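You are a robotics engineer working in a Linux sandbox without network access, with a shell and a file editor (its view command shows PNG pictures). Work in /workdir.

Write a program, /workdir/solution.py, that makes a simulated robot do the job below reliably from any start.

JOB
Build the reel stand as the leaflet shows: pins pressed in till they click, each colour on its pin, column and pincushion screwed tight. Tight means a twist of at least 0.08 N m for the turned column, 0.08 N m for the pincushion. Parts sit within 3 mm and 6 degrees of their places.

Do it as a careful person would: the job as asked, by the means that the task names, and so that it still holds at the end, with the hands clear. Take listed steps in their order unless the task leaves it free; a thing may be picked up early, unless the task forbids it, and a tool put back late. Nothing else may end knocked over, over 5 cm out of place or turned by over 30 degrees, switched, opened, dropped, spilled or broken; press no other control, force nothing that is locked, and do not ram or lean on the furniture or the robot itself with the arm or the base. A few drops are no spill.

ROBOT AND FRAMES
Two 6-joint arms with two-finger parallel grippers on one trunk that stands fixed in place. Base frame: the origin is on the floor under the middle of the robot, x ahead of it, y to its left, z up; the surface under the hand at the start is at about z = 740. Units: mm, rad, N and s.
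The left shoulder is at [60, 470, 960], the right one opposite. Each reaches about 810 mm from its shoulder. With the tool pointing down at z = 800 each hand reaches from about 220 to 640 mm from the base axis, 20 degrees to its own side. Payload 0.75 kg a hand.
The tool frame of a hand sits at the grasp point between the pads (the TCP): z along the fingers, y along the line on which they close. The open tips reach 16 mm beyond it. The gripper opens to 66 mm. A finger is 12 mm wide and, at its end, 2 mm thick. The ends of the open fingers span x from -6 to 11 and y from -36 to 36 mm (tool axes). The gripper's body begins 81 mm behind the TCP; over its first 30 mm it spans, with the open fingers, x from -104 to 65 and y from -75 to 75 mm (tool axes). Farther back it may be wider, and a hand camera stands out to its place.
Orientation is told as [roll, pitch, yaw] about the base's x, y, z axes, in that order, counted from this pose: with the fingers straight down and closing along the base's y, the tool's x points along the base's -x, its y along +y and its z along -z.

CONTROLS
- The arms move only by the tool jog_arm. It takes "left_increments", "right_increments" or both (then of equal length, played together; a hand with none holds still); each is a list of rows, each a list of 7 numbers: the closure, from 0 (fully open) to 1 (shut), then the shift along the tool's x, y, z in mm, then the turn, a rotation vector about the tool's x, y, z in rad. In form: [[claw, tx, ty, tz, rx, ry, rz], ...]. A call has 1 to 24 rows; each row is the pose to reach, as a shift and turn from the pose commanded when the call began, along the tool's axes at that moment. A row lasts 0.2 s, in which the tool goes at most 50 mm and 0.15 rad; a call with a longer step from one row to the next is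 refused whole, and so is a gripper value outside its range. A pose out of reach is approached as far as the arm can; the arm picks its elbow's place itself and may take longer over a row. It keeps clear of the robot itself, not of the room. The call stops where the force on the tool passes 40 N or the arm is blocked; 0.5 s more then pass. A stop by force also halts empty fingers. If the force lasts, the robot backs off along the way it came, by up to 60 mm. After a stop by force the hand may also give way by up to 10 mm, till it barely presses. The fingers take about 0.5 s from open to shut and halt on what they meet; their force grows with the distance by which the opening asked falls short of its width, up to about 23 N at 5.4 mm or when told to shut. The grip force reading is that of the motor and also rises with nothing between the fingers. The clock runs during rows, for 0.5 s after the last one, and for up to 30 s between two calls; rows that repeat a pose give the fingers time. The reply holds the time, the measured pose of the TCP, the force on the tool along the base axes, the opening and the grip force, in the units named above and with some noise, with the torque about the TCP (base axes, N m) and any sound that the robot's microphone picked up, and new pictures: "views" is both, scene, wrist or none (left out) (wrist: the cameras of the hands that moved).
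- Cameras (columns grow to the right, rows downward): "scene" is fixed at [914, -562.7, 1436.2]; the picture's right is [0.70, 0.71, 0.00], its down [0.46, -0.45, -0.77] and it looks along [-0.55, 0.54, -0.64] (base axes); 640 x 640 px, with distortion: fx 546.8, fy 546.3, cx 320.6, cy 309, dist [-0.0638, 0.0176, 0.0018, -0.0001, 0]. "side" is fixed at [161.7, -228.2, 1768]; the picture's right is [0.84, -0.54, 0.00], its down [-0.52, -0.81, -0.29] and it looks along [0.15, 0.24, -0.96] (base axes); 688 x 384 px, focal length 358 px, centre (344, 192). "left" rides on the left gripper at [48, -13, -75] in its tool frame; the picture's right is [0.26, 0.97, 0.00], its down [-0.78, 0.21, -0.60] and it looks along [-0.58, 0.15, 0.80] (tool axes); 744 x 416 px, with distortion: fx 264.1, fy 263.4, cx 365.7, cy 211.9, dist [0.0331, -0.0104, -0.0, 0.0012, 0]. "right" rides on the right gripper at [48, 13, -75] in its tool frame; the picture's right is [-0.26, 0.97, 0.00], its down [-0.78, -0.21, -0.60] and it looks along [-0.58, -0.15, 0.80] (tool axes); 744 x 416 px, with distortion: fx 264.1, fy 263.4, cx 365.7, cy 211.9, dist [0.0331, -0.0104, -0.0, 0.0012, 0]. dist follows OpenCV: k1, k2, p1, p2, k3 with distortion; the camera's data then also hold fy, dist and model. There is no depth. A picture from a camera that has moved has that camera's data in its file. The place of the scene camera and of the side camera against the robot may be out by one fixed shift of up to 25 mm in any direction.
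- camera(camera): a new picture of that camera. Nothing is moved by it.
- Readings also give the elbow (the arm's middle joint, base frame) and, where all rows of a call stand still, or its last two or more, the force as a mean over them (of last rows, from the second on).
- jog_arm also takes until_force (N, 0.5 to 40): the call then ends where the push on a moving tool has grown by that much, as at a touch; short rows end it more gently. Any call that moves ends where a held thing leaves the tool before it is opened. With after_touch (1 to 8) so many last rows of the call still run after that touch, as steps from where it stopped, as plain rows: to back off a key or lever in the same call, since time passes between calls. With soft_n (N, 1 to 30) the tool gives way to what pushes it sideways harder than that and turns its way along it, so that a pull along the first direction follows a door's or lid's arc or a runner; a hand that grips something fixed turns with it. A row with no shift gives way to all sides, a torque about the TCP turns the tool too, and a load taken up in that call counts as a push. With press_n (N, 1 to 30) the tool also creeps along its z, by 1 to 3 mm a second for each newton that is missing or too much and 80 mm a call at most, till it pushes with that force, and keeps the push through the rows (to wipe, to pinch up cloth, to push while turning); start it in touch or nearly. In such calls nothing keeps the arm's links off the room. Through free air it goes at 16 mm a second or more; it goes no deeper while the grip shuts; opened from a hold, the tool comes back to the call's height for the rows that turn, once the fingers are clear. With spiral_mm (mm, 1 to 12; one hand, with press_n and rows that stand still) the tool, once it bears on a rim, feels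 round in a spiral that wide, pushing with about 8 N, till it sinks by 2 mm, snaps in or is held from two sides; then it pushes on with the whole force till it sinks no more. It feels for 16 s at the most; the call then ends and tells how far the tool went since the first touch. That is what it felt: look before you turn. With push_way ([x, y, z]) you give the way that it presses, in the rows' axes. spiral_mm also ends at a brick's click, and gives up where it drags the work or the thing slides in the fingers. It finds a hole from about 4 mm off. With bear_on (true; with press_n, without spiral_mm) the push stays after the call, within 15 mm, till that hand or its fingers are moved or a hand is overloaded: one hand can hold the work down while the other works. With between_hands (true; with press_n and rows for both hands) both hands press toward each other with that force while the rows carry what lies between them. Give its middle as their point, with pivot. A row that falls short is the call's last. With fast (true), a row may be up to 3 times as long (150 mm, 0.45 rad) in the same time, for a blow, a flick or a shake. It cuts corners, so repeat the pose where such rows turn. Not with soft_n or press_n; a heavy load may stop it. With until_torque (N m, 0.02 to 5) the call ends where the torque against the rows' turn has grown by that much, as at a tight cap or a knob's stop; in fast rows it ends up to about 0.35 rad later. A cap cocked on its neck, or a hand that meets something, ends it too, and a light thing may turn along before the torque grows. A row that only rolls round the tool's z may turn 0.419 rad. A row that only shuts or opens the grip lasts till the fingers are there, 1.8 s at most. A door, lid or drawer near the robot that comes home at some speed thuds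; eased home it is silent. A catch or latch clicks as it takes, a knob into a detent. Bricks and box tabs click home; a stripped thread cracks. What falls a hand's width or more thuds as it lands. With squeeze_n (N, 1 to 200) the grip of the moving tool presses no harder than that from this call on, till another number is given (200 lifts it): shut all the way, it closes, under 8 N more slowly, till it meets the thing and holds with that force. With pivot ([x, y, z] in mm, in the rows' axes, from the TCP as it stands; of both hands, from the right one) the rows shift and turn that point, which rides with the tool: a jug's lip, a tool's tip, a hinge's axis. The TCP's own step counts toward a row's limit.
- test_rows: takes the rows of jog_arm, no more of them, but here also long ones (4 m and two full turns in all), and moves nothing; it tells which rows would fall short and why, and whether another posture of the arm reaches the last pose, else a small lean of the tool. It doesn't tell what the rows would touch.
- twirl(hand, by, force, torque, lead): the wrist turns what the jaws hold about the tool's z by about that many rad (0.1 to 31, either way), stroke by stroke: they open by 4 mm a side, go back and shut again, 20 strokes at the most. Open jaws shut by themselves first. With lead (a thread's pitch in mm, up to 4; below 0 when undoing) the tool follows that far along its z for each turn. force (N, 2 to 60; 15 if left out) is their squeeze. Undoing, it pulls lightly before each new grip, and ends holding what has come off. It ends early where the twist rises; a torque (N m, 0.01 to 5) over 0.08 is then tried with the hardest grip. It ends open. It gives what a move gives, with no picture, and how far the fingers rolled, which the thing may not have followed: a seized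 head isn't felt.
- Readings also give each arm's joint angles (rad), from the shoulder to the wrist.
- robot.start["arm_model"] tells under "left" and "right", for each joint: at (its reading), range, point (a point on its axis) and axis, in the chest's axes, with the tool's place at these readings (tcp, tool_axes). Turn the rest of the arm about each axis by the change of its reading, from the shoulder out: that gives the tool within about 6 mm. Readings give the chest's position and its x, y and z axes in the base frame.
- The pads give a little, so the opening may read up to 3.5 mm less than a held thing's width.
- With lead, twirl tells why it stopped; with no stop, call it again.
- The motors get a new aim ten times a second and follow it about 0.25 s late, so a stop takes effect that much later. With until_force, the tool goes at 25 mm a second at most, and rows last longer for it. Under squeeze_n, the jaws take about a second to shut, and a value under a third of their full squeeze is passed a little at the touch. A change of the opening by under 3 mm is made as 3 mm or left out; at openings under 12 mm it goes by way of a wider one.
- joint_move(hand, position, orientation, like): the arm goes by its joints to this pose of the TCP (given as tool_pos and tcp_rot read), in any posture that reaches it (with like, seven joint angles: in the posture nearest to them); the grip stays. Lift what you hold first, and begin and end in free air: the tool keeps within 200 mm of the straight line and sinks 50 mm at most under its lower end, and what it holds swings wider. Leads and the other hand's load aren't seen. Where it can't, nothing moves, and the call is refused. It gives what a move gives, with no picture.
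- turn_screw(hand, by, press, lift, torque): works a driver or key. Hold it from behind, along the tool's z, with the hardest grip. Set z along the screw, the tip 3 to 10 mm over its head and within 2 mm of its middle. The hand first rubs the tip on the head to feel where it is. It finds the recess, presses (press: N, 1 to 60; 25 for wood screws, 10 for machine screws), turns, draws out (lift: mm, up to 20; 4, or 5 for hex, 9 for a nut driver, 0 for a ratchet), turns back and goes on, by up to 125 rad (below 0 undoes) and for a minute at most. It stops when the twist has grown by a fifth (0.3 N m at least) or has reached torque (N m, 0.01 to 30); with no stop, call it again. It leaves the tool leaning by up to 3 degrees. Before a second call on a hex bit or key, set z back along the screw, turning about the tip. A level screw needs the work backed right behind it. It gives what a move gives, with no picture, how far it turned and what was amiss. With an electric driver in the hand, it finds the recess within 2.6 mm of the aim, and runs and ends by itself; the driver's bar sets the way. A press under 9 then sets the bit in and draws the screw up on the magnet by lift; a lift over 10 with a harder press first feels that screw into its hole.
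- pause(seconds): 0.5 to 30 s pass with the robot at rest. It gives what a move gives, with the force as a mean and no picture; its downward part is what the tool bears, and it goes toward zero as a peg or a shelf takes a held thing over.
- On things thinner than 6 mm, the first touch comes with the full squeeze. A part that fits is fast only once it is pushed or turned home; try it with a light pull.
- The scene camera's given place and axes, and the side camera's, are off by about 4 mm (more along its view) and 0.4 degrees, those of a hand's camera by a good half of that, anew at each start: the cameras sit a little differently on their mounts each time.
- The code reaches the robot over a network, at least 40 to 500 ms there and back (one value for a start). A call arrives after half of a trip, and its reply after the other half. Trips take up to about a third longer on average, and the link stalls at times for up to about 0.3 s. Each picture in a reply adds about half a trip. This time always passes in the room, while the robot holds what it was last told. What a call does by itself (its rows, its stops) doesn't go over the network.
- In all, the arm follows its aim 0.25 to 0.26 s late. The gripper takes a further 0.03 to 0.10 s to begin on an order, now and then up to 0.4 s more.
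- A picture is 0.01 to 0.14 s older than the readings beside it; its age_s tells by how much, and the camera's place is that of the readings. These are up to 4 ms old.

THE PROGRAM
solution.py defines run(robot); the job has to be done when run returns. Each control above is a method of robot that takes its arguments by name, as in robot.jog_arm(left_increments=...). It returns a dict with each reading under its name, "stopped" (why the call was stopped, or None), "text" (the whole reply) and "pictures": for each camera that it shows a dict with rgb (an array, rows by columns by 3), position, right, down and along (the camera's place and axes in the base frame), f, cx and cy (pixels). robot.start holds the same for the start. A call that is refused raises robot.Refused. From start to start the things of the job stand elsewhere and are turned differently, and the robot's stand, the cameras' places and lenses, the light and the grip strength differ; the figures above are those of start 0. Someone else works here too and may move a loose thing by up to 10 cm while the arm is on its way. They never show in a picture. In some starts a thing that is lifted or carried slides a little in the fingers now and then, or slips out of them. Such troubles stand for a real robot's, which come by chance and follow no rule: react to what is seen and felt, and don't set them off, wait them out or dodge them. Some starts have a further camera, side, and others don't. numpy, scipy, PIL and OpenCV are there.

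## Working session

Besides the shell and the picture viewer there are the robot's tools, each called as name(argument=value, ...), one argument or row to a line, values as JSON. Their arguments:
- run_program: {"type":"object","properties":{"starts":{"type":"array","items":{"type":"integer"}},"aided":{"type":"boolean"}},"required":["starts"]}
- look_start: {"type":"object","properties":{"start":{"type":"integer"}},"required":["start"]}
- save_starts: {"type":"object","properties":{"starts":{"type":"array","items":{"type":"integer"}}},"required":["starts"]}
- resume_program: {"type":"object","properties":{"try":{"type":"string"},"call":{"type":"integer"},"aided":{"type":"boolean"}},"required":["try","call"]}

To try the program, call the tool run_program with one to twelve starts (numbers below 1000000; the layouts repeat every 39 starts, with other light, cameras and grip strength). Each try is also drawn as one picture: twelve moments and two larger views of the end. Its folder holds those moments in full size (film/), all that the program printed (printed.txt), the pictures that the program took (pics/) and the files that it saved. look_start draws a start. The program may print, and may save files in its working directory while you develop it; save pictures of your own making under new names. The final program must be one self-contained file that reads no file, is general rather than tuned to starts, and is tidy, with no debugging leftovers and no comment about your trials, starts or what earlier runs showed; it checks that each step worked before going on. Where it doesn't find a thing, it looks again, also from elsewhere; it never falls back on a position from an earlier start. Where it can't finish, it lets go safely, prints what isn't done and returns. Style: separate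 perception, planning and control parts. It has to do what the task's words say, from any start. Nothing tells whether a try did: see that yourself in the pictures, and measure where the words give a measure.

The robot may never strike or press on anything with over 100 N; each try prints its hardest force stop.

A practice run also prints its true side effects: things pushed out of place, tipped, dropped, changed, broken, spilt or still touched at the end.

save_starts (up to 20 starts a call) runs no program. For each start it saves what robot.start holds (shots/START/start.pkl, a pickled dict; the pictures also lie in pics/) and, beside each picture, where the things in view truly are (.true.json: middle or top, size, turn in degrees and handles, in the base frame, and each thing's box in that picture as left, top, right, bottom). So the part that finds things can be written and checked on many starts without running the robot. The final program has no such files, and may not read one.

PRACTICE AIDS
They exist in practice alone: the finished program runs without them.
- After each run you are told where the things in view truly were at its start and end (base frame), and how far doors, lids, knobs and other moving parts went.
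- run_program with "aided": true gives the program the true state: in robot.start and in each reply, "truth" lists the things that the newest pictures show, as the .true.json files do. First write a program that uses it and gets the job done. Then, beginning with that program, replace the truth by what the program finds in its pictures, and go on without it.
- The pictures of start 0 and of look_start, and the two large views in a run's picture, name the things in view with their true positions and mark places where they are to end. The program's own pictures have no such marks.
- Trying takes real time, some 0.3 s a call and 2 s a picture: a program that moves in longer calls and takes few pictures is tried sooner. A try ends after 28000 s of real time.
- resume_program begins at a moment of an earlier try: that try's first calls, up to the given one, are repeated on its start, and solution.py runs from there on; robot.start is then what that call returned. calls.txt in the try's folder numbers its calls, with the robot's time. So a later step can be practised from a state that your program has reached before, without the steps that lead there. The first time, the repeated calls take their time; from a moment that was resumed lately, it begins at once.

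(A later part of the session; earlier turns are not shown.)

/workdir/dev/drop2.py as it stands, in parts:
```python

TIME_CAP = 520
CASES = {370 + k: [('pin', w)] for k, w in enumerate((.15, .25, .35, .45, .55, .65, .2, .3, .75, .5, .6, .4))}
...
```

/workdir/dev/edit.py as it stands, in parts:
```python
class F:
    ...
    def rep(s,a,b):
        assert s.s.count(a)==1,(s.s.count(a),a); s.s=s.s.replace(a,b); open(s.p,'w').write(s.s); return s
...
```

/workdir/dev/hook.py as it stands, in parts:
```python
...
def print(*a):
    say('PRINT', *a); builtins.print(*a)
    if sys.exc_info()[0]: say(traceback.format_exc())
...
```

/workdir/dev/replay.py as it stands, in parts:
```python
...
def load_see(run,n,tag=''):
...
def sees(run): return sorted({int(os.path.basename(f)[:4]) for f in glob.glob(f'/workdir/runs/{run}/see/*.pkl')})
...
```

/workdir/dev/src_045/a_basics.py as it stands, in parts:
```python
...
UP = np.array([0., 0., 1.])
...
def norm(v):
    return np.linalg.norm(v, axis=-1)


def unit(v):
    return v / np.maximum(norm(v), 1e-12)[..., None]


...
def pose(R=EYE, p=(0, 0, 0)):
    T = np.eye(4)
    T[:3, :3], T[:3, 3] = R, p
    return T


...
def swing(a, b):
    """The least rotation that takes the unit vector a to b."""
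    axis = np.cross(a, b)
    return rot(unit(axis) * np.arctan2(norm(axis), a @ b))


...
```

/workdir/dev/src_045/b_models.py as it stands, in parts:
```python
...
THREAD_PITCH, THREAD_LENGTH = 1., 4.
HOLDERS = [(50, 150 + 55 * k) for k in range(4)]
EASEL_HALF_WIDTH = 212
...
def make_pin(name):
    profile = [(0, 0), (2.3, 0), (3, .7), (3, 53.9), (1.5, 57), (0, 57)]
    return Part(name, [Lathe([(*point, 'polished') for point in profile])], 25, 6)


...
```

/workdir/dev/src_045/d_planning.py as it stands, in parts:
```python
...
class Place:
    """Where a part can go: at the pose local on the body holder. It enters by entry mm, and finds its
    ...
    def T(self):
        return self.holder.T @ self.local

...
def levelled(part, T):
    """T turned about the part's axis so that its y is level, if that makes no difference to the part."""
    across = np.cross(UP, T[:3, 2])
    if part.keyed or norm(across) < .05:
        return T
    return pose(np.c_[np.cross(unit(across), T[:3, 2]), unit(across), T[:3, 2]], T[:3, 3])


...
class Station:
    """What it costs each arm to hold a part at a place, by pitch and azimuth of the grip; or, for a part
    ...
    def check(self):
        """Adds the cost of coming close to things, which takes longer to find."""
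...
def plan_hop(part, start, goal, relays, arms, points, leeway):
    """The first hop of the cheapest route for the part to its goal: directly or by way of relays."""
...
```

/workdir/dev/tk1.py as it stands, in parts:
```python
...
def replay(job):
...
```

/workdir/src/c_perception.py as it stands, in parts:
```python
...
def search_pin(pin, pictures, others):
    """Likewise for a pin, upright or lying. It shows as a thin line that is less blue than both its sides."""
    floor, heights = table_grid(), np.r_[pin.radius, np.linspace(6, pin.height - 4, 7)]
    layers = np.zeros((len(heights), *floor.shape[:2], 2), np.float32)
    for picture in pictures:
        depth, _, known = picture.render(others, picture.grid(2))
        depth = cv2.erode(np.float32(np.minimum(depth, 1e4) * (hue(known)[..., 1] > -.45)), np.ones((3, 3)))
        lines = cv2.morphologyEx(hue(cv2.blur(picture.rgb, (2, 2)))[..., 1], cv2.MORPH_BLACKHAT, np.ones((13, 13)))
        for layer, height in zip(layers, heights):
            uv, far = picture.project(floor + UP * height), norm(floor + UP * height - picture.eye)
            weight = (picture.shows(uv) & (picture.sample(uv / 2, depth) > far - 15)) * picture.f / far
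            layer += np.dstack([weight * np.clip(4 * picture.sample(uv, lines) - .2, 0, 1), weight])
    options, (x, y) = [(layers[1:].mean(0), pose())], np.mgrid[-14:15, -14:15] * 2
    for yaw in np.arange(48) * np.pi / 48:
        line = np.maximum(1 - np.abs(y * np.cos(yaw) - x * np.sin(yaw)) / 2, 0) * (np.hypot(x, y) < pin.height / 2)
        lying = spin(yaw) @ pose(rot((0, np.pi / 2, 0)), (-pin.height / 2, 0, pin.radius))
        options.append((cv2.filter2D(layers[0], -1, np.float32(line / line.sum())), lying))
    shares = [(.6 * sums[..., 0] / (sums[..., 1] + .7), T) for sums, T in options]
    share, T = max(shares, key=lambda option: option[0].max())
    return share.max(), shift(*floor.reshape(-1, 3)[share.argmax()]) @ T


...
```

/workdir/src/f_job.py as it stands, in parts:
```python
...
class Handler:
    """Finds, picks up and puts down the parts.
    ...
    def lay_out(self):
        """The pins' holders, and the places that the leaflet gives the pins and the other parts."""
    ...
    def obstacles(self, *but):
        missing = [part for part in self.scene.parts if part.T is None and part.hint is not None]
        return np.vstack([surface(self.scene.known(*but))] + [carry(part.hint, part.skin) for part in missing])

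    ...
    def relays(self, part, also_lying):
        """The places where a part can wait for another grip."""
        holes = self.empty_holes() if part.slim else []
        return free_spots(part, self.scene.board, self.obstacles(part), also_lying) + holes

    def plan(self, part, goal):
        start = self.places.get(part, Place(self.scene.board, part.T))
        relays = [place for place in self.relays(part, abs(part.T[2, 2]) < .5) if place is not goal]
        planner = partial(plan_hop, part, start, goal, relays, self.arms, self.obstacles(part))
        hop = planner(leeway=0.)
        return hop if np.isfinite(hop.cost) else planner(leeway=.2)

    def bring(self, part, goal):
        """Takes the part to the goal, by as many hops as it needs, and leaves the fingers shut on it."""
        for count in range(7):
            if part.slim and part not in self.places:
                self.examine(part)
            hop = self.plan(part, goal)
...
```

```bash
cd /workdir; cat > dev/pd5.py <<'E'
exec(open('dev/replay.py').read())
from multiprocessing import Pool
CASES={370:((62.03,83.89,12.52),(-0.03,0.94,-0.34)),371:((63.25,65.7,18.49),(-0.1,0.99,0.02)),373:((86,14,3),(0.37,0.93,0)),378:((45.61,-41.5,29.16),(-0.54,-0.84,0.01)),380:((-36.16,123.44,3.02),(-0.99,0.14,-0.01)),376:((-121,129,3),(0.07,-1,0))}
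def one(s):
    run=f'046_start{s}'; ns=sees(run); arms={}
    for n in ns:
        try: sc,a,_=load_see(run,n)
        except Exception as e: continue
        a.troubled=[]; arms[a.name]=a
    H=Handler.__new__(Handler); H.scene=sc; H.places={}; H.arms=[arms['left'],arms['right']]; H.lay_out()
    for p in sc.pins:
        for h in H.holders:
            if p.T is not None and norm(p.T[:3,3]-h.T[:3,3])<2: H.places[p]=h
    pin=[p for p in sc.pins if p not in H.places][0]
    m,ax=map(np.array,CASES[s]); ax=unit(ax); pin.T=pose(swing(UP,ax),m-ax*28.5); out=[f'{s} {pin.name} {len(H.places)}']
    goal=H.sockets['blue']
    for g in (25,12,38,46):
        pin.grip_height=g; row=[]
        for leeway in (0,.2,.35):
            start=Place(sc.board,pin.T); relays=[p for p in H.relays(pin,True) if p is not goal]
            t=time.time(); hop=plan_hop(pin,start,goal,relays,H.arms,H.obstacles(pin),leeway)
            st=Station(pin,Place(sc.board,levelled(pin,pin.T)),H.arms,H.obstacles(pin),leeway); c0=np.isfinite(st.cost).sum((1,2)); st.check(); c1=np.isfinite(st.cost).sum((1,2))
            row.append(f'{hop.cost:5.1f} {c0}{c1}')
        out.append(f'   g{g} '+' | '.join(row))
    return '\n'.join(out)
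with Pool(6) as P: print('\n'.join(P.map(one,list(CASES))))
E
nproc; time python dev/pd5.py 2>&1 | tail -40
```

```text
2
370 pin 4 3
   g25   inf [0 0][0 0] |   inf [2 0][0 0] |  18.3 [6 0][1 0]
   g12   inf [0 0][0 0] |   inf [0 0][0 0] |  19.7 [3 1][1 1]
   g38   inf [5 0][0 0] |  14.1 [13  0][1 0] |  14.1 [14  0][1 0]
   g46   inf [9 0][0 0] |   inf [16  0][0 0] |   inf [18  0][0 0]
371 pin 4 3
   g25   inf [15  9][0 0] |   inf [26 22][0 0] |  10.9 [31 22][10 22]
   g12   inf [10 12][0 0] |   inf [14 27][0 0] |  15.5 [19 27][5 8]
   g38   9.7 [20  7][0 2] |   9.7 [32 18][ 5 18] |   9.7 [37 18][11 18]
   g46   8.9 [20  6][4 6] |   8.9 [36 16][12 16] |   8.9 [41 16][12 16]
373 pin 2 3
   g25   inf [0 0][0 0] |   inf [8 0][0 0] |   inf [17  0][0 0]
   g12   inf [0 0][0 0] |   inf [8 0][6 0] |  17.8 [16  0][11  0]
   g38   inf [0 0][0 0] |   inf [9 0][0 0] |  16.1 [18  0][6 0]
   g46   inf [0 0][0 0] |  14.9 [9 0][3 0] |  14.9 [18  0][10  0]
378 pin 4 3
   g25   inf [ 0 53][0 0] |   inf [ 0 89][0 0] |  10.3 [ 0 99][ 0 21]
   g12   inf [ 0 54][ 0 11] |   inf [ 0 89][ 0 20] |  11.3 [ 0 97][ 0 24]
   g38   inf [ 0 52][0 0] |   inf [ 0 90][0 0] |   9.9 [ 0 98][ 0 20]
   g46   inf [ 0 51][0 0] |   9.7 [ 0 90][ 0 10] |   9.7 [ 0 99][ 0 18]
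380 pin 3 3
   g25   inf [56  0][0 0] |   inf [90 21][0 0] |   inf [97 22][0 0]
   g12   inf [56  0][0 0] |   inf [87 20][0 0] |   inf [93 20][0 0]
   g38   inf [56  0][0 0] |   inf [91 23][0 0] |   inf [101  25][0 0]
   g46   inf [56  0][0 0] |   inf [92 27][0 0] |   inf [101  31][0 0]
376 pin 4 3
   g25   inf [12 53][0 0] |   inf [19 83][0 0] |   7.8 [23 96][10 33]
   g12   inf [16 48][0 0] |   inf [25 78][0 0] |   inf [28 90][0 0]
   g38   5.4 [10 59][10 30] |   5.4 [17 89][17 44] |   5.4 [ 20 102][20 46]
   g46   5.3 [ 8 59][ 8 31] |   5.3 [15 90][15 46] |   5.3 [ 19 105][19 49]
real	1m51.362s
user	3m35.477s
sys	0m0.599s
```

```bash
cd /workdir; grep -n "grip_height" src/*.py | cut -c1-190; cat dev/edit.py
```

```text
src/b_models.py:144:    The pads take it at grip_height, where it is grip_width across. A two-way part may go either
src/b_models.py:149:    def __init__(self, name, solids, grip_height, grip_width, two_way=False, keyed=False):
src/b_models.py:152:        self.grip_height, self.grip_width, self.two_way, self.keyed = grip_height, grip_width, two_way, keyed
src/c_perception.py:726:    guesses = [(shift(*slide * down) @ load.T, play) for slide in np.arange(-3, load.height - load.grip_height + 12, 3)]
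src/d_planning.py:144:            self.tools = off_the_floor(place.let_go @ shift(z=part.grip_height) @ PINCHES, opening_for(part))
src/f_job.py:254:        middle = carry(held, UP * part.grip_height) * (1, 0, 1)
src/f_job.py:255:        held = pose(aligned(held, unit(held[:3, 2] * (1, 0, 1)))[:3, :3], middle) @ shift(z=-part.grip_height)
src/f_job.py:333:        arm, to_pads = hold.arm, shift(z=hold.arm.load.grip_height)
class F:
    def __init__(s,n): s.p='/workdir/src/'+n if '/' not in n else n; s.s=open(s.p).read()
    def rep(s,a,b):
        assert s.s.count(a)==1,(s.s.count(a),a); s.s=s.s.replace(a,b); open(s.p,'w').write(s.s); return s
    def between(s,a,b,new):
        i=s.s.index(a); j=s.s.index(b,i+1) if b else len(s.s); s.s=s.s[:i]+new+s.s[j:]; open(s.p,'w').write(s.s); return s
```

```bash
cd /workdir; sed -n 702,790p src/c_perception.py
```

```text
def refit(picture, bodies, part, guesses, margin):
    """Moves the part to the best of the guesses, given as (pose, covariance), if that fits the picture's
    edges better than its present pose by the margin; tells whether it did."""
    def trial(T, cov, reaches):
        part.T = T
        result = fit(picture, bodies, free={part: cov}, wanted=[part], reaches=reaches)
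        return result.qualities[part], result.counts[part], part.T

    start = part.T
    quality, count, _ = trial(start, spread((.1, .1, .3), .003), (2.5,))
    trials = [trial(T, cov, (4, 2.5)) for T, cov in guesses]
    best, T = max(((q * min(1, n / (.6 * count + 1)), T) for q, n, T in trials), key=lambda result: result[0])
    part.T = T if best > quality + margin else start
    return best > quality + margin


def track_load(picture, bodies, load, touched):
    """Moves a held part to where the picture shows it, if it has clearly slid down in the fingers. What a
    shiny part mirrors is easily taken for its edges, so it takes more to tell."""
    pad, across = carry(picture.fingers.T, PAD), picture.fingers.T[:3, 1]
    down = unit(across * across[2] - UP)
    play = spread((.1, .1, 1.5), .003, np.c_[np.cross(across, down), across, down], pad - load.T[:3, 3])
    guesses = [(shift(*slide * down) @ load.T, play) for slide in np.arange(-3, load.height - load.grip_height + 12, 3)]
    refit(picture, bodies + [picture.fingers], load, guesses, .22 if load.shiny else .18 if touched else .12)


def track_pin(picture, pin, touched):
    """Moves a held pin to where the picture shows it. It may have slid along itself and, if it has touched
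    something, swayed between the pads; its two ends tell the one from the other. Brass stands out by its
    lack of blue, and from a hole by being lit."""
    pad, across = carry(picture.fingers.T, PAD), picture.fingers.T[:3, 1]
    slides, sways = (grid.reshape(-1, 1) for grid in
                     np.meshgrid(np.arange(-9, 24, .3), np.arange(-.75, .75, .015) if touched else 0.))
    turns = Rotation.from_rotvec(sways * across)
    tips, axes = pad + turns.apply(pin.T[:3, 3] - pad - slides * pin.T[:3, 2]), turns.apply(pin.T[:3, 2])
    upward = np.arctan2(*(picture.project(pin.middle) - picture.project(pin.T[:3, 3]))[::-1])
    red, green, blue = cv2.split(cv2.GaussianBlur(picture.rgb, (0, 0), .8))
    image = np.dstack([blue - .55 * green, red])

    def evidence(heights, radius, angles, lit=False):
        """How clearly brass ends on the outlines of balls on the pin's axis, at these angles from it."""
        centres = carry(inv(picture.T), tips[:, None] + axes[:, None] * np.reshape(heights, (-1, 1)))
        normals = np.c_[np.cos(upward + angles), np.sin(upward + angles)]
        rim = picture.pixels(centres) + normals * radius * picture.f / centres[..., 2:]
        core, inner, outer, beyond = (picture.sample(rim + out * normals, image).T for out in (-3.5, -1.3, 1.3, 2.5))
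        step, brassy = outer[0] - inner[0], .5 - .5 * np.tanh((core[0] - 18) / 5)
        brassy *= np.clip(4 * core[1] / np.maximum(beyond[1], 1) - 2, 0, 1) if lit else 1
        return (brassy * step / (np.abs(step) + 10)).mean(0)

    arc, sides = np.linspace(-1.2, 1.2, 9), np.pi * (np.arange(20) + .5)
    score = (evidence(2.7, 3, np.pi + arc, lit=True) + evidence(pin.height - 2.45, 2.6, arc) +
             2 * evidence(np.linspace(3, pin.height - 5, len(sides)), pin.radius, sides))
    change = np.hypot(slides / 2, sways / .08)[:, 0]
    best = (score - .2 * change ** 2 / (1 + change ** 2) - .01 * change).argmax()
    if change[best] > .42:
        pin.T = pose(turns[best].as_matrix() @ pin.T[:3, :3], tips[best])


def leanings(angle):
    """Rotations by this angle toward eight sides."""
    return [pose(rot((angle * np.cos(side), angle * np.sin(side), 0))) for side in np.arange(8) * np.pi / 4]


def askew(seat, entry):
    """The poses in which a part can hang askew on top of the peg over its seat."""
    return [seat @ shift(z=entry - 1) @ lean @ shift(z=-2) for lean in leanings(.25) + leanings(.45)]


def is_perched(picture, bodies, part, entry):
    """Whether a part that should be on its seat is clearly higher up; if so, it is moved there."""
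    seat, play = part.T, spread((.5, .5, 1.2), (.08, .08, .01), pivot=UP * part.height / 2)
    guesses = [shift(z=height) @ seat for height in np.arange(6, entry + 3, 3)] + askew(seat, entry)
    refit(picture, bodies, part, [(T, play) for T in guesses], .2)
    if (part.T - seat)[2, 3] < 5.5:
        part.T = seat
    return part.T is not seat


def find_lean(picture, bodies, pin):
    """Moves a pin that is loose in its hole to where it leans, if it clearly does."""
    refit(picture, bodies, pin, [(pin.T @ lean, spread((.05, .05, .3), .015)) for lean in leanings(.06)], .2)


class Scene:
    """All that is known of the things on the table. holders tells what each built-in part sits on."""
    BASE_PLAY = spread((.7, .7, .05), (.0005, .0005, .006))
    TIER_PLAY = spread((.25, .25, .1), (.002, .002, .02))
```

```bash
cd /workdir; python - <<'E'
exec(open('dev/edit.py').read())
F('f_job.py').rep('''    def plan(self, part, goal):
        start = self.places.get(part, Place(self.scene.board, part.T))
        relays = [place for place in self.relays(part, abs(part.T[2, 2]) < .5) if place is not goal]
        planner = partial(plan_hop, part, start, goal, relays, self.arms, self.obstacles(part))
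        hop = planner(leeway=0.)
        return hop if np.isfinite(hop.cost) else planner(leeway=.2)
''','''    def plan(self, part, goal):
        """The first hop toward the goal. A fallen pin may have to be taken elsewhere along its length."""
        start = self.places.get(part, Place(self.scene.board, part.T))
        relays = [place for place in self.relays(part, abs(part.T[2, 2]) < .5) if place is not goal]
        heights = [part.grip_height] if not part.slim else PIN_GRIPS[:1] if part in self.places else PIN_GRIPS
        for leeway, height in itertools.product((0., .2), heights):
            part.grip_height = height
            hop = plan_hop(part, start, goal, relays, self.arms, self.obstacles(part), leeway)
            if np.isfinite(hop.cost):
                break
        return hop
''')
F('b_models.py').rep('''for point in profile])], 25, 6)''','''for point in profile])], PIN_GRIPS[0], 6)''').rep('''HOLDERS = [(50''','''PIN_GRIPS = 25, 38, 46                  # heights at which the pads can take a pin, the best first
HOLDERS = [(50''')
F('c_perception.py').rep('''    options, (x, y) = [(layers[1:].mean(0), pose())], np''','''    options, (x, y) = [(layers[1:].mean(0) * (.8, 1), pose())], np''')
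E
sed -i 's/^TIME_CAP = 520/TIME_CAP = 700/' dev/drop2.py
grep -n "search_pin" -A3 src/f_job.py; ./build.sh dev/hook.py dev/drop2.py; python dev/names.py
```

```text
154:            share, T = (search_pin if part.slim else search)(part, self.pictures, others)
155-            part.T, part.hint = T if share > .29 else None, T if share > .12 else part.hint
156-
157-    def look_round(self, part):
2719 solution.py
unused ['TIME_CAP', 'copy', 'experiment', 'overlay', 'restore', 'run']
unused methods/attrs ['__getattr__', '__reduce__', 'first']
unknown attrs ['BASE_PLAY', 'CELL', 'LASTING', 'LOCAL', 'TIER_PLAY', 'arc', 'arm', 'seen_at']
long lines [2531, 2540, 2549, 2551, 2552, 2559, 2560, 2561, 2564, 2567, 2577, 2579, 2588, 2590, 2595, 2600, 2601, 2616, 2631, 2639, 2650, 2691, 2693, 2694, 2695, 2698, 2702, 2714]
```

```bash
cd /workdir; python - <<'E'
exec(open('dev/edit.py').read())
F('c_perception.py').rep('''[(layers[1:].mean(0) * (.8, 1), pose())]''','''[(layers[1:].mean(0), pose())]''')
E
./build.sh dev/hook.py dev/drop2.py
```

```text
2719 solution.py
```

run_program(
  starts=[370,371,372,373,374,375,376,377,378,379,380,381],
  aided=true,
)

```text
start 370: the program ran to its end; ended at 344 s after 98 calls; force stops 0; side effects: none; picture: runs/047_start370/film.png
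truly, at the start (base frame, mm): large reel middle [273.0, -64.0, 764.0], turned 95.0 degrees; large reel middle [304.0, 25.0, 767.0], turned 6.0 degrees; large reel middle [472.0, 60.0, 767.0], turned 122.0 degrees; large reel middle [401.0, 95.0, 767.0], turned 51.0 degrees; small reel middle [363.0, -532.0, 754.0], turned -73.0 degrees; small reel middle [294.0, -398.0, 760.0], turned 116.0 degrees; small reel middle [603.0, -285.0, 760.0], turned -5.0 degrees; upper tier middle [522.0, -500.0, 765.0], turned -23.0 degrees; silver thimble middle [297.0, -240.0, 757.0], turned 28.0 degrees; reel pin middle [543.0, 175.0, 774.0], turned -90.0 degrees; reel pin middle [543.0, 120.0, 774.0], turned -90.0 degrees; reel pin middle [543.0, 65.0, 774.0], turned -90.0 degrees; reel pin middle [543.0, 10.0, 774.0], turned -90.0 degrees; turned column middle [548.0, -280.0, 807.0], turned -90.0 degrees; pincushion middle [371.0, -46.0, 766.0], turned 81.0 degrees; stand parts board middle [448.0, -140.0, 749.0], turned -90.0 degrees
truly, at the end (base frame, mm): large reel middle [273.0, -64.0, 764.0], turned 95.0 degrees; large reel middle [304.0, 25.0, 767.0], turned 6.0 degrees; large reel middle [472.0, 60.0, 767.0], turned 122.0 degrees; large reel middle [401.0, 95.0, 767.0], turned 51.0 degrees; small reel middle [363.0, -532.0, 754.0], turned -73.0 degrees; small reel middle [294.0, -398.0, 760.0], turned 116.0 degrees; small reel middle [603.0, -285.0, 760.0], turned -5.0 degrees; upper tier middle [522.0, -500.0, 765.0], turned -23.0 degrees; silver thimble middle [297.0, -240.0, 757.0], turned 28.0 degrees; reel pin middle [543.0, 175.0, 774.0], turned -90.0 degrees; reel pin middle [543.0, 120.0, 774.0], turned -90.0 degrees; reel pin middle [543.0, 65.0,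 774.0], turned -90.0 degrees; reel pin middle [607.0, -23.0, 749.0], turned -143.0 degrees; turned column middle [548.0, -280.0, 807.0], turned -90.0 degrees; pincushion middle [371.0, -46.0, 766.0], turned 81.0 degrees; stand foot middle [493.0, -140.0, 760.0], turned -90.0 degrees
pin: it slipped out
pin: the fingers missed the pin 4
pin: the fingers missed the pin 4
pin: no grip brings the pin 4 to its place
pin: no grip brings the pin 4 to its place
pin: no grip brings the pin 4 to its place
RESULT pin 0.15 False 5

start 371: the program ran to its end; ended at 323 s after 104 calls; force stops 0; side effects: none; picture: runs/047_start371/film.png
truly, at the start (base frame, mm): large reel middle [278.0, 105.0, 767.0], turned 43.0 degrees; large reel middle [373.0, 128.0, 767.0], turned -141.0 degrees; large reel middle [276.0, -151.0, 767.0], turned 121.0 degrees; large reel middle [326.0, 197.0, 767.0], turned 70.0 degrees; small reel middle [423.0, -374.0, 760.0], turned -28.0 degrees; small reel middle [350.0, -439.0, 760.0], turned -11.0 degrees; small reel middle [281.0, -228.0, 760.0], turned -128.0 degrees; upper tier middle [488.0, -495.0, 765.0], turned 9.0 degrees; silver thimble middle [451.0, 1.0, 757.0], turned -43.0 degrees; reel pin middle [493.0, 175.0, 774.0], turned -90.0 degrees; reel pin middle [493.0, 120.0, 774.0], turned -90.0 degrees; reel pin middle [493.0, 65.0, 774.0], turned -90.0 degrees; reel pin middle [493.0, 10.0, 774.0], turned -90.0 degrees; turned column middle [498.0, -280.0, 807.0], turned -90.0 degrees; pincushion middle [319.0, -63.0, 766.0], turned 88.0 degrees; stand parts board middle [398.0, -140.0, 749.0], turned -90.0 degrees
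truly, at the end (base frame, mm): large reel middle [278.0, 105.0, 767.0], turned 43.0 degrees; large reel middle [373.0, 128.0, 767.0], turned -141.0 degrees; large reel middle [276.0, -151.0, 767.0], turned 121.0 degrees; large reel middle [326.0, 197.0, 767.0], turned 70.0 degrees; small reel middle [423.0, -374.0, 760.0], turned -28.0 degrees; small reel middle [350.0, -439.0, 760.0], turned -11.0 degrees; small reel middle [281.0, -228.0, 760.0], turned -129.0 degrees; upper tier middle [488.0, -495.0, 765.0], turned 9.0 degrees; silver thimble middle [451.0, 1.0, 757.0], turned -43.0 degrees; reel pin middle [493.0, 175.0, 774.0], turned -90.0 degrees; reel pin middle [493.0, 120.0, 774.0], turned -90.0 degrees; reel pin middle [493.0, 65.0, 774.0], turned -90.0 degrees; reel pin middle [488.0, -185.0, 791.0], turned 62.0 degrees; turned column middle [498.0, -280.0, 807.0], turned -90.0 degrees; pincushion middle [319.0, -63.0, 766.0], turned 88.0 degrees; stand foot middle [443.0, -140.0, 760.0], turned -90.0 degrees
pin: it slipped out
pin: the fingers missed the pin 4
RESULT pin 0.25 True 2

start 372: the program ran to its end; ended at 248 s after 74 calls; force stops 0; side effects: none; picture: runs/047_start372/film.png
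truly, at the start (base frame, mm): large reel middle [447.0, 9.0, 767.0], turned 92.0 degrees; large reel middle [220.0, 101.0, 764.0], turned 105.0 degrees; large reel middle [352.0, 7.0, 767.0], turned 96.0 degrees; large reel middle [280.0, 29.0, 767.0], turned 154.0 degrees; small reel middle [350.0, -530.0, 760.0], turned -70.0 degrees; small reel middle [303.0, -446.0, 760.0], turned -74.0 degrees; small reel middle [358.0, -338.0, 760.0], turned -52.0 degrees; upper tier middle [485.0, -420.0, 765.0], turned -104.0 degrees; silver thimble middle [295.0, -343.0, 757.0], turned 2.0 degrees; reel pin middle [493.0, 125.0, 774.0], turned -90.0 degrees; reel pin middle [493.0, 70.0, 774.0], turned -90.0 degrees; reel pin middle [493.0, 15.0, 774.0], turned -90.0 degrees; reel pin middle [493.0, -40.0, 774.0], turned -90.0 degrees; turned column middle [498.0, -330.0, 807.0], turned -90.0 degrees; pincushion middle [317.0, -97.0, 766.0], turned 136.0 degrees; stand foot middle [443.0, -190.0, 760.0], turned -90.0 degrees
truly, at the end (base frame, mm): large reel middle [447.0, 9.0, 767.0], turned 92.0 degrees; large reel middle [220.0, 101.0, 764.0], turned 104.0 degrees; large reel middle [352.0, 7.0, 767.0], turned 96.0 degrees; large reel middle [280.0, 29.0, 767.0], turned 154.0 degrees; small reel middle [350.0, -530.0, 760.0], turned -70.0 degrees; small reel middle [303.0, -446.0, 760.0], turned -74.0 degrees; small reel middle [358.0, -338.0, 760.0], turned -52.0 degrees; upper tier middle [485.0, -420.0, 765.0], turned -104.0 degrees; silver thimble middle [295.0, -343.0, 757.0], turned 2.0 degrees; reel pin middle [493.0, 125.0, 774.0], turned -90.0 degrees; reel pin middle [493.0, 70.0, 774.0], turned -90.0 degrees; reel pin middle [493.0, 15.0, 774.0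], turned -90.0 degrees; reel pin middle [488.0, -235.0, 791.0], turned 31.0 degrees; turned column middle [498.0, -330.0, 807.0], turned -90.0 degrees; pincushion middle [357.0, -44.0, 766.0], turned 132.0 degrees; stand foot middle [443.0, -190.0, 760.0], turned -90.0 degrees
pin: it slipped out
RESULT pin 0.35 True 1

start 373: the program ran to its end; ended at 279 s after 93 calls; force stops 0; side effects: none; picture: runs/047_start373/film.png
truly, at the start (base frame, mm): large reel middle [372.0, 262.0, 767.0], turned -73.0 degrees; large reel middle [431.0, 215.0, 767.0], turned 169.0 degrees; large reel middle [271.0, 268.0, 764.0], turned -49.0 degrees; large reel middle [368.0, 203.0, 767.0], turned 163.0 degrees; small reel middle [397.0, -292.0, 760.0], turned -9.0 degrees; small reel middle [428.0, -209.0, 760.0], turned -31.0 degrees; small reel middle [504.0, 138.0, 760.0], turned -80.0 degrees; upper tier middle [546.0, -237.0, 765.0], turned -70.0 degrees; silver thimble middle [316.0, -160.0, 757.0], turned -83.0 degrees; reel pin middle [543.0, 325.0, 774.0], turned -90.0 degrees; reel pin middle [543.0, 270.0, 774.0], turned -90.0 degrees; reel pin middle [543.0, 215.0, 774.0], turned -90.0 degrees; reel pin middle [543.0, 160.0, 774.0], turned -90.0 degrees; turned column middle [548.0, -130.0, 807.0], turned -90.0 degrees; pincushion middle [348.0, -18.0, 766.0], turned -164.0 degrees; stand parts board middle [448.0, 10.0, 749.0], turned -90.0 degrees
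truly, at the end (base frame, mm): large reel middle [372.0, 262.0, 767.0], turned -73.0 degrees; large reel middle [431.0, 215.0, 767.0], turned 169.0 degrees; large reel middle [271.0, 268.0, 764.0], turned -49.0 degrees; large reel middle [368.0, 203.0, 767.0], turned 163.0 degrees; small reel middle [397.0, -292.0, 760.0], turned -9.0 degrees; small reel middle [428.0, -209.0, 760.0], turned -31.0 degrees; small reel middle [504.0, 138.0, 760.0], turned -80.0 degrees; upper tier middle [546.0, -237.0, 765.0], turned -70.0 degrees; silver thimble middle [316.0, -160.0, 757.0], turned -83.0 degrees; reel pin middle [538.0, -35.0, 791.0], turned -15.0 degrees; reel pin middle [543.0, 270.0, 774.0], turned -90.0 degrees; reel pin middle [543.0, 215.0, 774.0], turned -90.0 degrees; reel pin middle [658.0, 18.0, 743.0], turned -1.0 degrees; turned column middle [548.0, -130.0, 807.0], turned -90.0 degrees; pincushion middle [348.0, -18.0, 766.0], turned -164.0 degrees; stand foot middle [493.0, 10.0, 760.0], turned -90.0 degrees
pin: it slipped out
pin: the fingers missed the pin 1
pin: no grip brings the pin 1 to its place
RESULT pin 0.45 True 3

start 374: the program ran to its end; ended at 316 s after 91 calls; force stops 0; side effects: none; picture: runs/047_start374/film.png
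truly, at the start (base frame, mm): large reel middle [449.0, 231.0, 767.0], turned -90.0 degrees; large reel middle [279.0, 210.0, 765.0], turned -138.0 degrees; large reel middle [481.0, 175.0, 767.0], turned -52.0 degrees; large reel middle [313.0, 337.0, 767.0], turned -29.0 degrees; small reel middle [326.0, -257.0, 760.0], turned -32.0 degrees; small reel middle [485.0, -400.0, 760.0], turned -70.0 degrees; small reel middle [352.0, -99.0, 760.0], turned 110.0 degrees; upper tier middle [328.0, -429.0, 764.0], turned 141.0 degrees; silver thimble middle [427.0, -198.0, 757.0], turned 180.0 degrees; reel pin middle [543.0, 275.0, 774.0], turned -90.0 degrees; reel pin middle [543.0, 220.0, 774.0], turned -90.0 degrees; reel pin middle [543.0, 165.0, 774.0], turned -90.0 degrees; reel pin middle [543.0, 110.0, 774.0], turned -90.0 degrees; turned column middle [548.0, -180.0, 807.0], turned -90.0 degrees; pincushion middle [378.0, 122.0, 766.0], turned -75.0 degrees; stand parts board middle [448.0, -40.0, 749.0], turned -90.0 degrees
truly, at the end (base frame, mm): large reel middle [449.0, 231.0, 767.0], turned -90.0 degrees; large reel middle [279.0, 210.0, 765.0], turned -138.0 degrees; large reel middle [481.0, 175.0, 767.0], turned -52.0 degrees; large reel middle [313.0, 337.0, 767.0], turned -29.0 degrees; small reel middle [326.0, -257.0, 760.0], turned -32.0 degrees; small reel middle [485.0, -400.0, 760.0], turned -70.0 degrees; small reel middle [352.0, -99.0, 760.0], turned 110.0 degrees; upper tier middle [328.0, -429.0, 764.0], turned 141.0 degrees; silver thimble middle [427.0, -198.0, 757.0], turned 180.0 degrees; reel pin middle [538.0, -85.0, 791.0], turned 117.0 degrees; reel pin middle [543.0, 220.0, 774.0], turned -90.0 degrees; reel pin middle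 [543.0, 165.0, 774.0], turned -90.0 degrees; reel pin middle [543.0, 110.0, 774.0], turned -90.0 degrees; turned column middle [548.0, -180.0, 807.0], turned -90.0 degrees; pincushion middle [378.0, 122.0, 766.0], turned -75.0 degrees; stand foot middle [493.0, -40.0, 760.0], turned -90.0 degrees
pin: it slipped out
RESULT pin 0.55 True 1

start 375: the program ran to its end; ended at 251 s after 79 calls; force stops 1, the hardest at 40 N; side effects: none; picture: runs/047_start375/film.png
truly, at the start (base frame, mm): large reel middle [294.0, 121.0, 767.0], turned -119.0 degrees; large reel middle [474.0, 103.0, 767.0], turned 4.0 degrees; large reel middle [271.0, -22.0, 764.0], turned 73.0 degrees; large reel middle [395.0, 319.0, 767.0], turned 54.0 degrees; small reel middle [332.0, -380.0, 760.0], turned 168.0 degrees; small reel middle [623.0, -232.0, 754.0], turned 113.0 degrees; small reel middle [483.0, 60.0, 760.0], turned 94.0 degrees; upper tier middle [450.0, -398.0, 765.0], turned 165.0 degrees; silver thimble middle [407.0, -219.0, 757.0], turned 29.0 degrees; reel pin middle [543.0, 275.0, 774.0], turned -90.0 degrees; reel pin middle [543.0, 220.0, 774.0], turned -90.0 degrees; reel pin middle [543.0, 165.0, 774.0], turned -90.0 degrees; reel pin middle [543.0, 110.0, 774.0], turned -90.0 degrees; turned column middle [548.0, -180.0, 807.0], turned -90.0 degrees; pincushion middle [390.0, 109.0, 766.0], turned -132.0 degrees; stand parts board middle [448.0, -40.0, 749.0], turned -90.0 degrees
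truly, at the end (base frame, mm): large reel middle [294.0, 121.0, 767.0], turned -119.0 degrees; large reel middle [474.0, 103.0, 767.0], turned 4.0 degrees; large reel middle [271.0, -21.0, 764.0], turned 73.0 degrees; large reel middle [395.0, 319.0, 767.0], turned 54.0 degrees; small reel middle [332.0, -380.0, 760.0], turned 168.0 degrees; small reel middle [623.0, -232.0, 754.0], turned 113.0 degrees; small reel middle [483.0, 60.0, 760.0], turned 94.0 degrees; upper tier middle [450.0, -398.0, 765.0], turned 165.0 degrees; silver thimble middle [407.0, -219.0, 757.0], turned 29.0 degrees; reel pin middle [543.0, 276.0, 774.0], turned -90.0 degrees; reel pin middle [543.0, 221.0, 774.0], turned -90.0 degrees; reel pin middle [539.0, -85.0, 791.0], turned 44.0 degrees; reel pin middle [543.0, 111.0, 774.0], turned -90.0 degrees; turned column middle [548.0, -179.0, 807.0], turned -90.0 degrees; pincushion middle [390.0, 109.0, 766.0], turned -132.0 degrees; stand foot middle [494.0, -40.0, 760.0], turned -90.0 degrees
pin: it slipped out
pin: the right arm was stopped: stopped in row 1 (right hand): the force on the tool passed its limit at 40 N (the readings are from after the stop); the commanded pose is now the measured one
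RESULT pin 0.65 True 2

start 376: the program ran to its end; ended at 330 s after 101 calls; force stops 0; side effects: none; picture: runs/047_start376/film.png
truly, at the start (base frame, mm): large reel middle [354.0, 283.0, 767.0], turned 155.0 degrees; large reel middle [463.0, 279.0, 767.0], turned -151.0 degrees; large reel middle [479.0, 114.0, 767.0], turned -95.0 degrees; large reel middle [540.0, 256.0, 767.0], turned 123.0 degrees; small reel middle [368.0, -374.0, 760.0], turned -136.0 degrees; small reel middle [361.0, -290.0, 760.0], turned 163.0 degrees; small reel middle [525.0, -229.0, 760.0], turned -85.0 degrees; upper tier middle [525.0, -361.0, 765.0], turned 123.0 degrees; silver thimble middle [377.0, -74.0, 757.0], turned -41.0 degrees; reel pin middle [593.0, 225.0, 774.0], turned -90.0 degrees; reel pin middle [593.0, 170.0, 774.0], turned -90.0 degrees; reel pin middle [593.0, 115.0, 774.0], turned -90.0 degrees; reel pin middle [593.0, 60.0, 774.0], turned -90.0 degrees; turned column middle [598.0, -230.0, 807.0], turned -90.0 degrees; pincushion middle [407.0, 71.0, 766.0], turned 71.0 degrees; stand parts board middle [498.0, -90.0, 749.0], turned -90.0 degrees
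truly, at the end (base frame, mm): large reel middle [354.0, 283.0, 767.0], turned 155.0 degrees; large reel middle [463.0, 279.0, 767.0], turned -151.0 degrees; large reel middle [479.0, 114.0, 767.0], turned -95.0 degrees; large reel middle [540.0, 256.0, 767.0], turned 123.0 degrees; small reel middle [368.0, -374.0, 760.0], turned -136.0 degrees; small reel middle [361.0, -290.0, 760.0], turned 163.0 degrees; small reel middle [525.0, -229.0, 760.0], turned -85.0 degrees; upper tier middle [525.0, -361.0, 765.0], turned 123.0 degrees; silver thimble middle [377.0, -74.0, 757.0], turned -41.0 degrees; reel pin middle [593.0, 225.0, 774.0], turned -90.0 degrees; reel pin middle [593.0, 170.0, 774.0], turned -90.0 degrees; reel pin middle [582.0, 54.0, 749.0], turned -152.0 degrees; reel pin middle [593.0, 60.0, 774.0], turned -89.0 degrees; turned column middle [598.0, -230.0, 807.0], turned -90.0 degrees; pincushion middle [407.0, 71.0, 766.0], turned 71.0 degrees; stand parts board middle [498.0, -90.0, 749.0], turned -90.0 degrees
pin: it slipped out
pin: the fingers missed the pin 4
pin: the fingers missed the pin 4
pin: the fingers missed the pin 4
pin: no grip brings the pin 4 to its place
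pin: no grip brings the pin 4 to its place
RESULT pin 0.2 False 5

start 377: the program ran to its end; ended at 554 s after 216 calls; force stops 0; side effects: none; picture: runs/047_start377/film.png
truly, at the start (base frame, mm): large reel middle [388.0, 237.0, 767.0], turned -90.0 degrees; large reel middle [374.0, 5.0, 767.0], turned -22.0 degrees; large reel middle [342.0, 137.0, 767.0], turned 38.0 degrees; large reel middle [455.0, 279.0, 767.0], turned -33.0 degrees; small reel middle [466.0, -490.0, 751.0], turned -173.0 degrees; small reel middle [485.0, -313.0, 760.0], turned -117.0 degrees; small reel middle [427.0, -143.0, 760.0], turned 93.0 degrees; upper tier middle [396.0, -349.0, 765.0], turned -169.0 degrees; silver thimble middle [348.0, -149.0, 757.0], turned -171.0 degrees; reel pin middle [593.0, 225.0, 774.0], turned -90.0 degrees; reel pin middle [593.0, 170.0, 774.0], turned -90.0 degrees; reel pin middle [593.0, 115.0, 774.0], turned -90.0 degrees; reel pin middle [593.0, 60.0, 774.0], turned -90.0 degrees; turned column middle [598.0, -230.0, 807.0], turned -90.0 degrees; pincushion middle [420.0, -83.0, 766.0], turned -111.0 degrees; stand parts board middle [498.0, -90.0, 749.0], turned -90.0 degrees
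truly, at the end (base frame, mm): large reel middle [388.0, 237.0, 767.0], turned -90.0 degrees; large reel middle [374.0, 5.0, 767.0], turned -22.0 degrees; large reel middle [342.0, 137.0, 767.0], turned 38.0 degrees; large reel middle [455.0, 279.0, 767.0], turned -33.0 degrees; small reel middle [466.0, -490.0, 751.0], turned -173.0 degrees; small reel middle [485.0, -313.0, 760.0], turned -117.0 degrees; small reel middle [427.0, -143.0, 760.0], turned 93.0 degrees; upper tier middle [396.0, -349.0, 765.0], turned -169.0 degrees; silver thimble middle [348.0, -149.0, 757.0], turned -171.0 degrees; reel pin middle [593.0, 225.0, 774.0], turned -90.0 degrees; reel pin middle [593.0, 170.0, 774.0], turned -90.0 degrees; reel pin middle [588.0, -135.0, 790.0], turned 139.0 degrees; turned column middle [598.0, -230.0, 807.0], turned -90.0 degrees; pincushion middle [420.0, -83.0, 766.0], turned -111.0 degrees; stand foot middle [543.0, -90.0, 760.0], turned -90.0 degrees; stand parts board middle [498.0, -90.0, 749.0], turned -90.0 degrees
pin: it slipped out
pin: the pin did not click
pin: the pin did not click
pin: the pin did not click
pin: the pin did not click
pin: the pin did not click
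RESULT pin 0.3 False 5

start 378: the program ran to its end; ended at 238 s after 80 calls; force stops 0; side effects: none; picture: runs/047_start378/film.png
truly, at the start (base frame, mm): large reel middle [315.0, 13.0, 767.0], turned -23.0 degrees; large reel middle [501.0, 181.0, 767.0], turned 156.0 degrees; large reel middle [458.0, 69.0, 767.0], turned -167.0 degrees; large reel middle [359.0, 130.0, 767.0], turned 25.0 degrees; small reel middle [296.0, -488.0, 760.0], turned 176.0 degrees; small reel middle [382.0, -439.0, 760.0], turned -77.0 degrees; small reel middle [414.0, -306.0, 760.0], turned 155.0 degrees; upper tier middle [498.0, -511.0, 765.0], turned -112.0 degrees; silver thimble middle [483.0, -73.0, 757.0], turned -136.0 degrees; reel pin middle [543.0, 125.0, 774.0], turned -90.0 degrees; reel pin middle [543.0, 70.0, 774.0], turned -90.0 degrees; reel pin middle [543.0, 15.0, 774.0], turned -90.0 degrees; reel pin middle [543.0, -40.0, 774.0], turned -90.0 degrees; turned column middle [548.0, -330.0, 807.0], turned -90.0 degrees; pincushion middle [375.0, -191.0, 766.0], turned -148.0 degrees; stand parts board middle [448.0, -190.0, 749.0], turned -90.0 degrees
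truly, at the end (base frame, mm): large reel middle [315.0, 13.0, 767.0], turned -23.0 degrees; large reel middle [501.0, 181.0, 767.0], turned 156.0 degrees; large reel middle [458.0, 69.0, 767.0], turned -167.0 degrees; large reel middle [359.0, 130.0, 767.0], turned 25.0 degrees; small reel middle [296.0, -488.0, 760.0], turned 176.0 degrees; small reel middle [382.0, -439.0, 760.0], turned -77.0 degrees; small reel middle [414.0, -306.0, 760.0], turned 155.0 degrees; upper tier middle [498.0, -511.0, 765.0], turned -112.0 degrees; silver thimble middle [483.0, -73.0, 757.0], turned -136.0 degrees; reel pin middle [543.0, 125.0, 774.0], turned -90.0 degrees; reel pin middle [543.0, 70.0, 774.0], turned -90.0 degrees; reel pin middle [537.0, -235.0, 791.0], turned 160.0 degrees; reel pin middle [448.0, -145.0, 790.0], turned -120.0 degrees; turned column middle [548.0, -330.0, 807.0], turned -90.0 degrees; pincushion middle [375.0, -191.0, 766.0], turned -148.0 degrees; stand foot middle [492.0, -190.0, 760.0], turned -90.0 degrees
pin: it slipped out
pin: the pin 4 cannot be put there as it is held
RESULT pin 0.75 True 2

start 379: the program ran to its end; ended at 297 s after 95 calls; force stops 0; side effects: none; picture: runs/047_start379/film.png
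truly, at the start (base frame, mm): large reel middle [288.0, 300.0, 765.0], turned 130.0 degrees; large reel middle [403.0, 85.0, 767.0], turned 134.0 degrees; large reel middle [503.0, 181.0, 767.0], turned 131.0 degrees; large reel middle [310.0, 114.0, 767.0], turned 97.0 degrees; small reel middle [357.0, -431.0, 760.0], turned 140.0 degrees; small reel middle [302.0, -420.0, 760.0], turned 13.0 degrees; small reel middle [265.0, -279.0, 751.0], turned 81.0 degrees; upper tier middle [481.0, -355.0, 765.0], turned -113.0 degrees; silver thimble middle [482.0, -205.0, 757.0], turned -170.0 degrees; reel pin middle [543.0, 225.0, 774.0], turned -90.0 degrees; reel pin middle [543.0, 170.0, 774.0], turned -90.0 degrees; reel pin middle [543.0, 115.0, 774.0], turned -90.0 degrees; reel pin middle [543.0, 60.0, 774.0], turned -90.0 degrees; turned column middle [548.0, -230.0, 807.0], turned -90.0 degrees; pincushion middle [348.0, -78.0, 766.0], turned 44.0 degrees; stand parts board middle [448.0, -90.0, 749.0], turned -90.0 degrees
truly, at the end (base frame, mm): large reel middle [288.0, 300.0, 765.0], turned 130.0 degrees; large reel middle [403.0, 85.0, 767.0], turned 134.0 degrees; large reel middle [503.0, 181.0, 767.0], turned 131.0 degrees; large reel middle [310.0, 114.0, 767.0], turned 97.0 degrees; small reel middle [357.0, -431.0, 760.0], turned 140.0 degrees; small reel middle [302.0, -420.0, 760.0], turned 13.0 degrees; small reel middle [265.0, -279.0, 751.0], turned 81.0 degrees; upper tier middle [481.0, -355.0, 765.0], turned -113.0 degrees; silver thimble middle [482.0, -205.0, 757.0], turned -170.0 degrees; reel pin middle [543.0, 225.0, 774.0], turned -90.0 degrees; reel pin middle [543.0, 170.0, 774.0], turned -90.0 degrees; reel pin middle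 [543.0, 115.0, 774.0], turned -90.0 degrees; reel pin middle [538.0, -135.0, 791.0], turned -39.0 degrees; turned column middle [548.0, -230.0, 807.0], turned -90.0 degrees; pincushion middle [348.0, -78.0, 766.0], turned 44.0 degrees; stand foot middle [493.0, -90.0, 760.0], turned -90.0 degrees
pin: it slipped out
RESULT pin 0.5 True 1

start 380: the program ran to its end; ended at 290 s after 87 calls; force stops 0; side effects: none; picture: runs/047_start380/film.png
truly, at the start (base frame, mm): large reel middle [343.0, 182.0, 767.0], turned 89.0 degrees; large reel middle [440.0, 311.0, 767.0], turned 150.0 degrees; large reel middle [379.0, 315.0, 767.0], turned -105.0 degrees; large reel middle [331.0, -57.0, 767.0], turned 119.0 degrees; small reel middle [320.0, -403.0, 760.0], turned -76.0 degrees; small reel middle [396.0, -357.0, 760.0], turned -172.0 degrees; small reel middle [400.0, -186.0, 760.0], turned -159.0 degrees; upper tier middle [505.0, -379.0, 765.0], turned -77.0 degrees; silver thimble middle [299.0, 59.0, 757.0], turned 110.0 degrees; reel pin middle [543.0, 275.0, 774.0], turned -90.0 degrees; reel pin middle [543.0, 220.0, 774.0], turned -90.0 degrees; reel pin middle [543.0, 165.0, 774.0], turned -90.0 degrees; reel pin middle [543.0, 110.0, 774.0], turned -90.0 degrees; turned column middle [548.0, -180.0, 807.0], turned -90.0 degrees; pincushion middle [453.0, 99.0, 766.0], turned -141.0 degrees; stand parts board middle [448.0, -40.0, 749.0], turned -90.0 degrees
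truly, at the end (base frame, mm): large reel middle [343.0, 182.0, 767.0], turned 89.0 degrees; large reel middle [440.0, 311.0, 767.0], turned 150.0 degrees; large reel middle [379.0, 315.0, 767.0], turned -106.0 degrees; large reel middle [331.0, -57.0, 767.0], turned 119.0 degrees; small reel middle [320.0, -403.0, 760.0], turned -76.0 degrees; small reel middle [396.0, -357.0, 760.0], turned -173.0 degrees; small reel middle [400.0, -186.0, 760.0], turned -159.0 degrees; upper tier middle [505.0, -379.0, 765.0], turned -77.0 degrees; silver thimble middle [299.0, 59.0, 757.0], turned 110.0 degrees; reel pin middle [543.0, 275.0, 774.0], turned -90.0 degrees; reel pin middle [543.0, 220.0, 774.0], turned -90.0 degrees; reel pin middle [538.0, -85.0, 791.0], turned 123.0 degrees; reel pin middle [543.0, 110.0, 774.0], turned -90.0 degrees; turned column middle [548.0, -180.0, 807.0], turned -90.0 degrees; pincushion middle [453.0, 99.0, 766.0], turned -141.0 degrees; stand foot middle [493.0, -40.0, 760.0], turned -90.0 degrees
pin: it slipped out
RESULT pin 0.6 True 1

start 381: the program ran to its end; ended at 228 s after 67 calls; force stops 0; side effects: none; picture: runs/047_start381/film.png
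truly, at the start (base frame, mm): large reel middle [326.0, -82.0, 764.0], turned -102.0 degrees; large reel middle [497.0, 89.0, 767.0], turned 75.0 degrees; large reel middle [324.0, 118.0, 764.0], turned -150.0 degrees; large reel middle [439.0, 278.0, 767.0], turned -26.0 degrees; small reel middle [585.0, -450.0, 760.0], turned -8.0 degrees; small reel middle [463.0, -422.0, 760.0], turned 79.0 degrees; small reel middle [466.0, -253.0, 760.0], turned -30.0 degrees; upper tier middle [603.0, -342.0, 765.0], turned 3.0 degrees; silver thimble middle [518.0, -208.0, 757.0], turned 123.0 degrees; reel pin middle [593.0, 225.0, 774.0], turned -90.0 degrees; reel pin middle [593.0, 170.0, 774.0], turned -90.0 degrees; reel pin middle [593.0, 115.0, 774.0], turned -90.0 degrees; reel pin middle [593.0, 60.0, 774.0], turned -90.0 degrees; turned column middle [598.0, -230.0, 807.0], turned -90.0 degrees; pincushion middle [474.0, 25.0, 766.0], turned 13.0 degrees; stand parts board middle [498.0, -90.0, 749.0], turned -90.0 degrees
truly, at the end (base frame, mm): large reel middle [326.0, -82.0, 764.0], turned -102.0 degrees; large reel middle [497.0, 89.0, 767.0], turned 75.0 degrees; large reel middle [324.0, 118.0, 764.0], turned -150.0 degrees; large reel middle [439.0, 278.0, 767.0], turned -26.0 degrees; small reel middle [585.0, -450.0, 760.0], turned -8.0 degrees; small reel middle [463.0, -422.0, 760.0], turned 79.0 degrees; small reel middle [466.0, -253.0, 760.0], turned -30.0 degrees; upper tier middle [603.0, -342.0, 765.0], turned 3.0 degrees; silver thimble middle [518.0, -208.0, 757.0], turned 123.0 degrees; reel pin middle [593.0, 225.0, 774.0], turned -90.0 degrees; reel pin middle [593.0, 170.0, 774.0], turned -90.0 degrees; reel pin middle [593.0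, 115.0, 774.0], turned -90.0 degrees; reel pin middle [588.0, -135.0, 791.0], turned -131.0 degrees; turned column middle [598.0, -230.0, 807.0], turned -90.0 degrees; pincushion middle [474.0, 25.0, 766.0], turned 13.0 degrees; stand foot middle [543.0, -90.0, 760.0], turned -90.0 degrees
pin: it slipped out
RESULT pin 0.4 True 1
```

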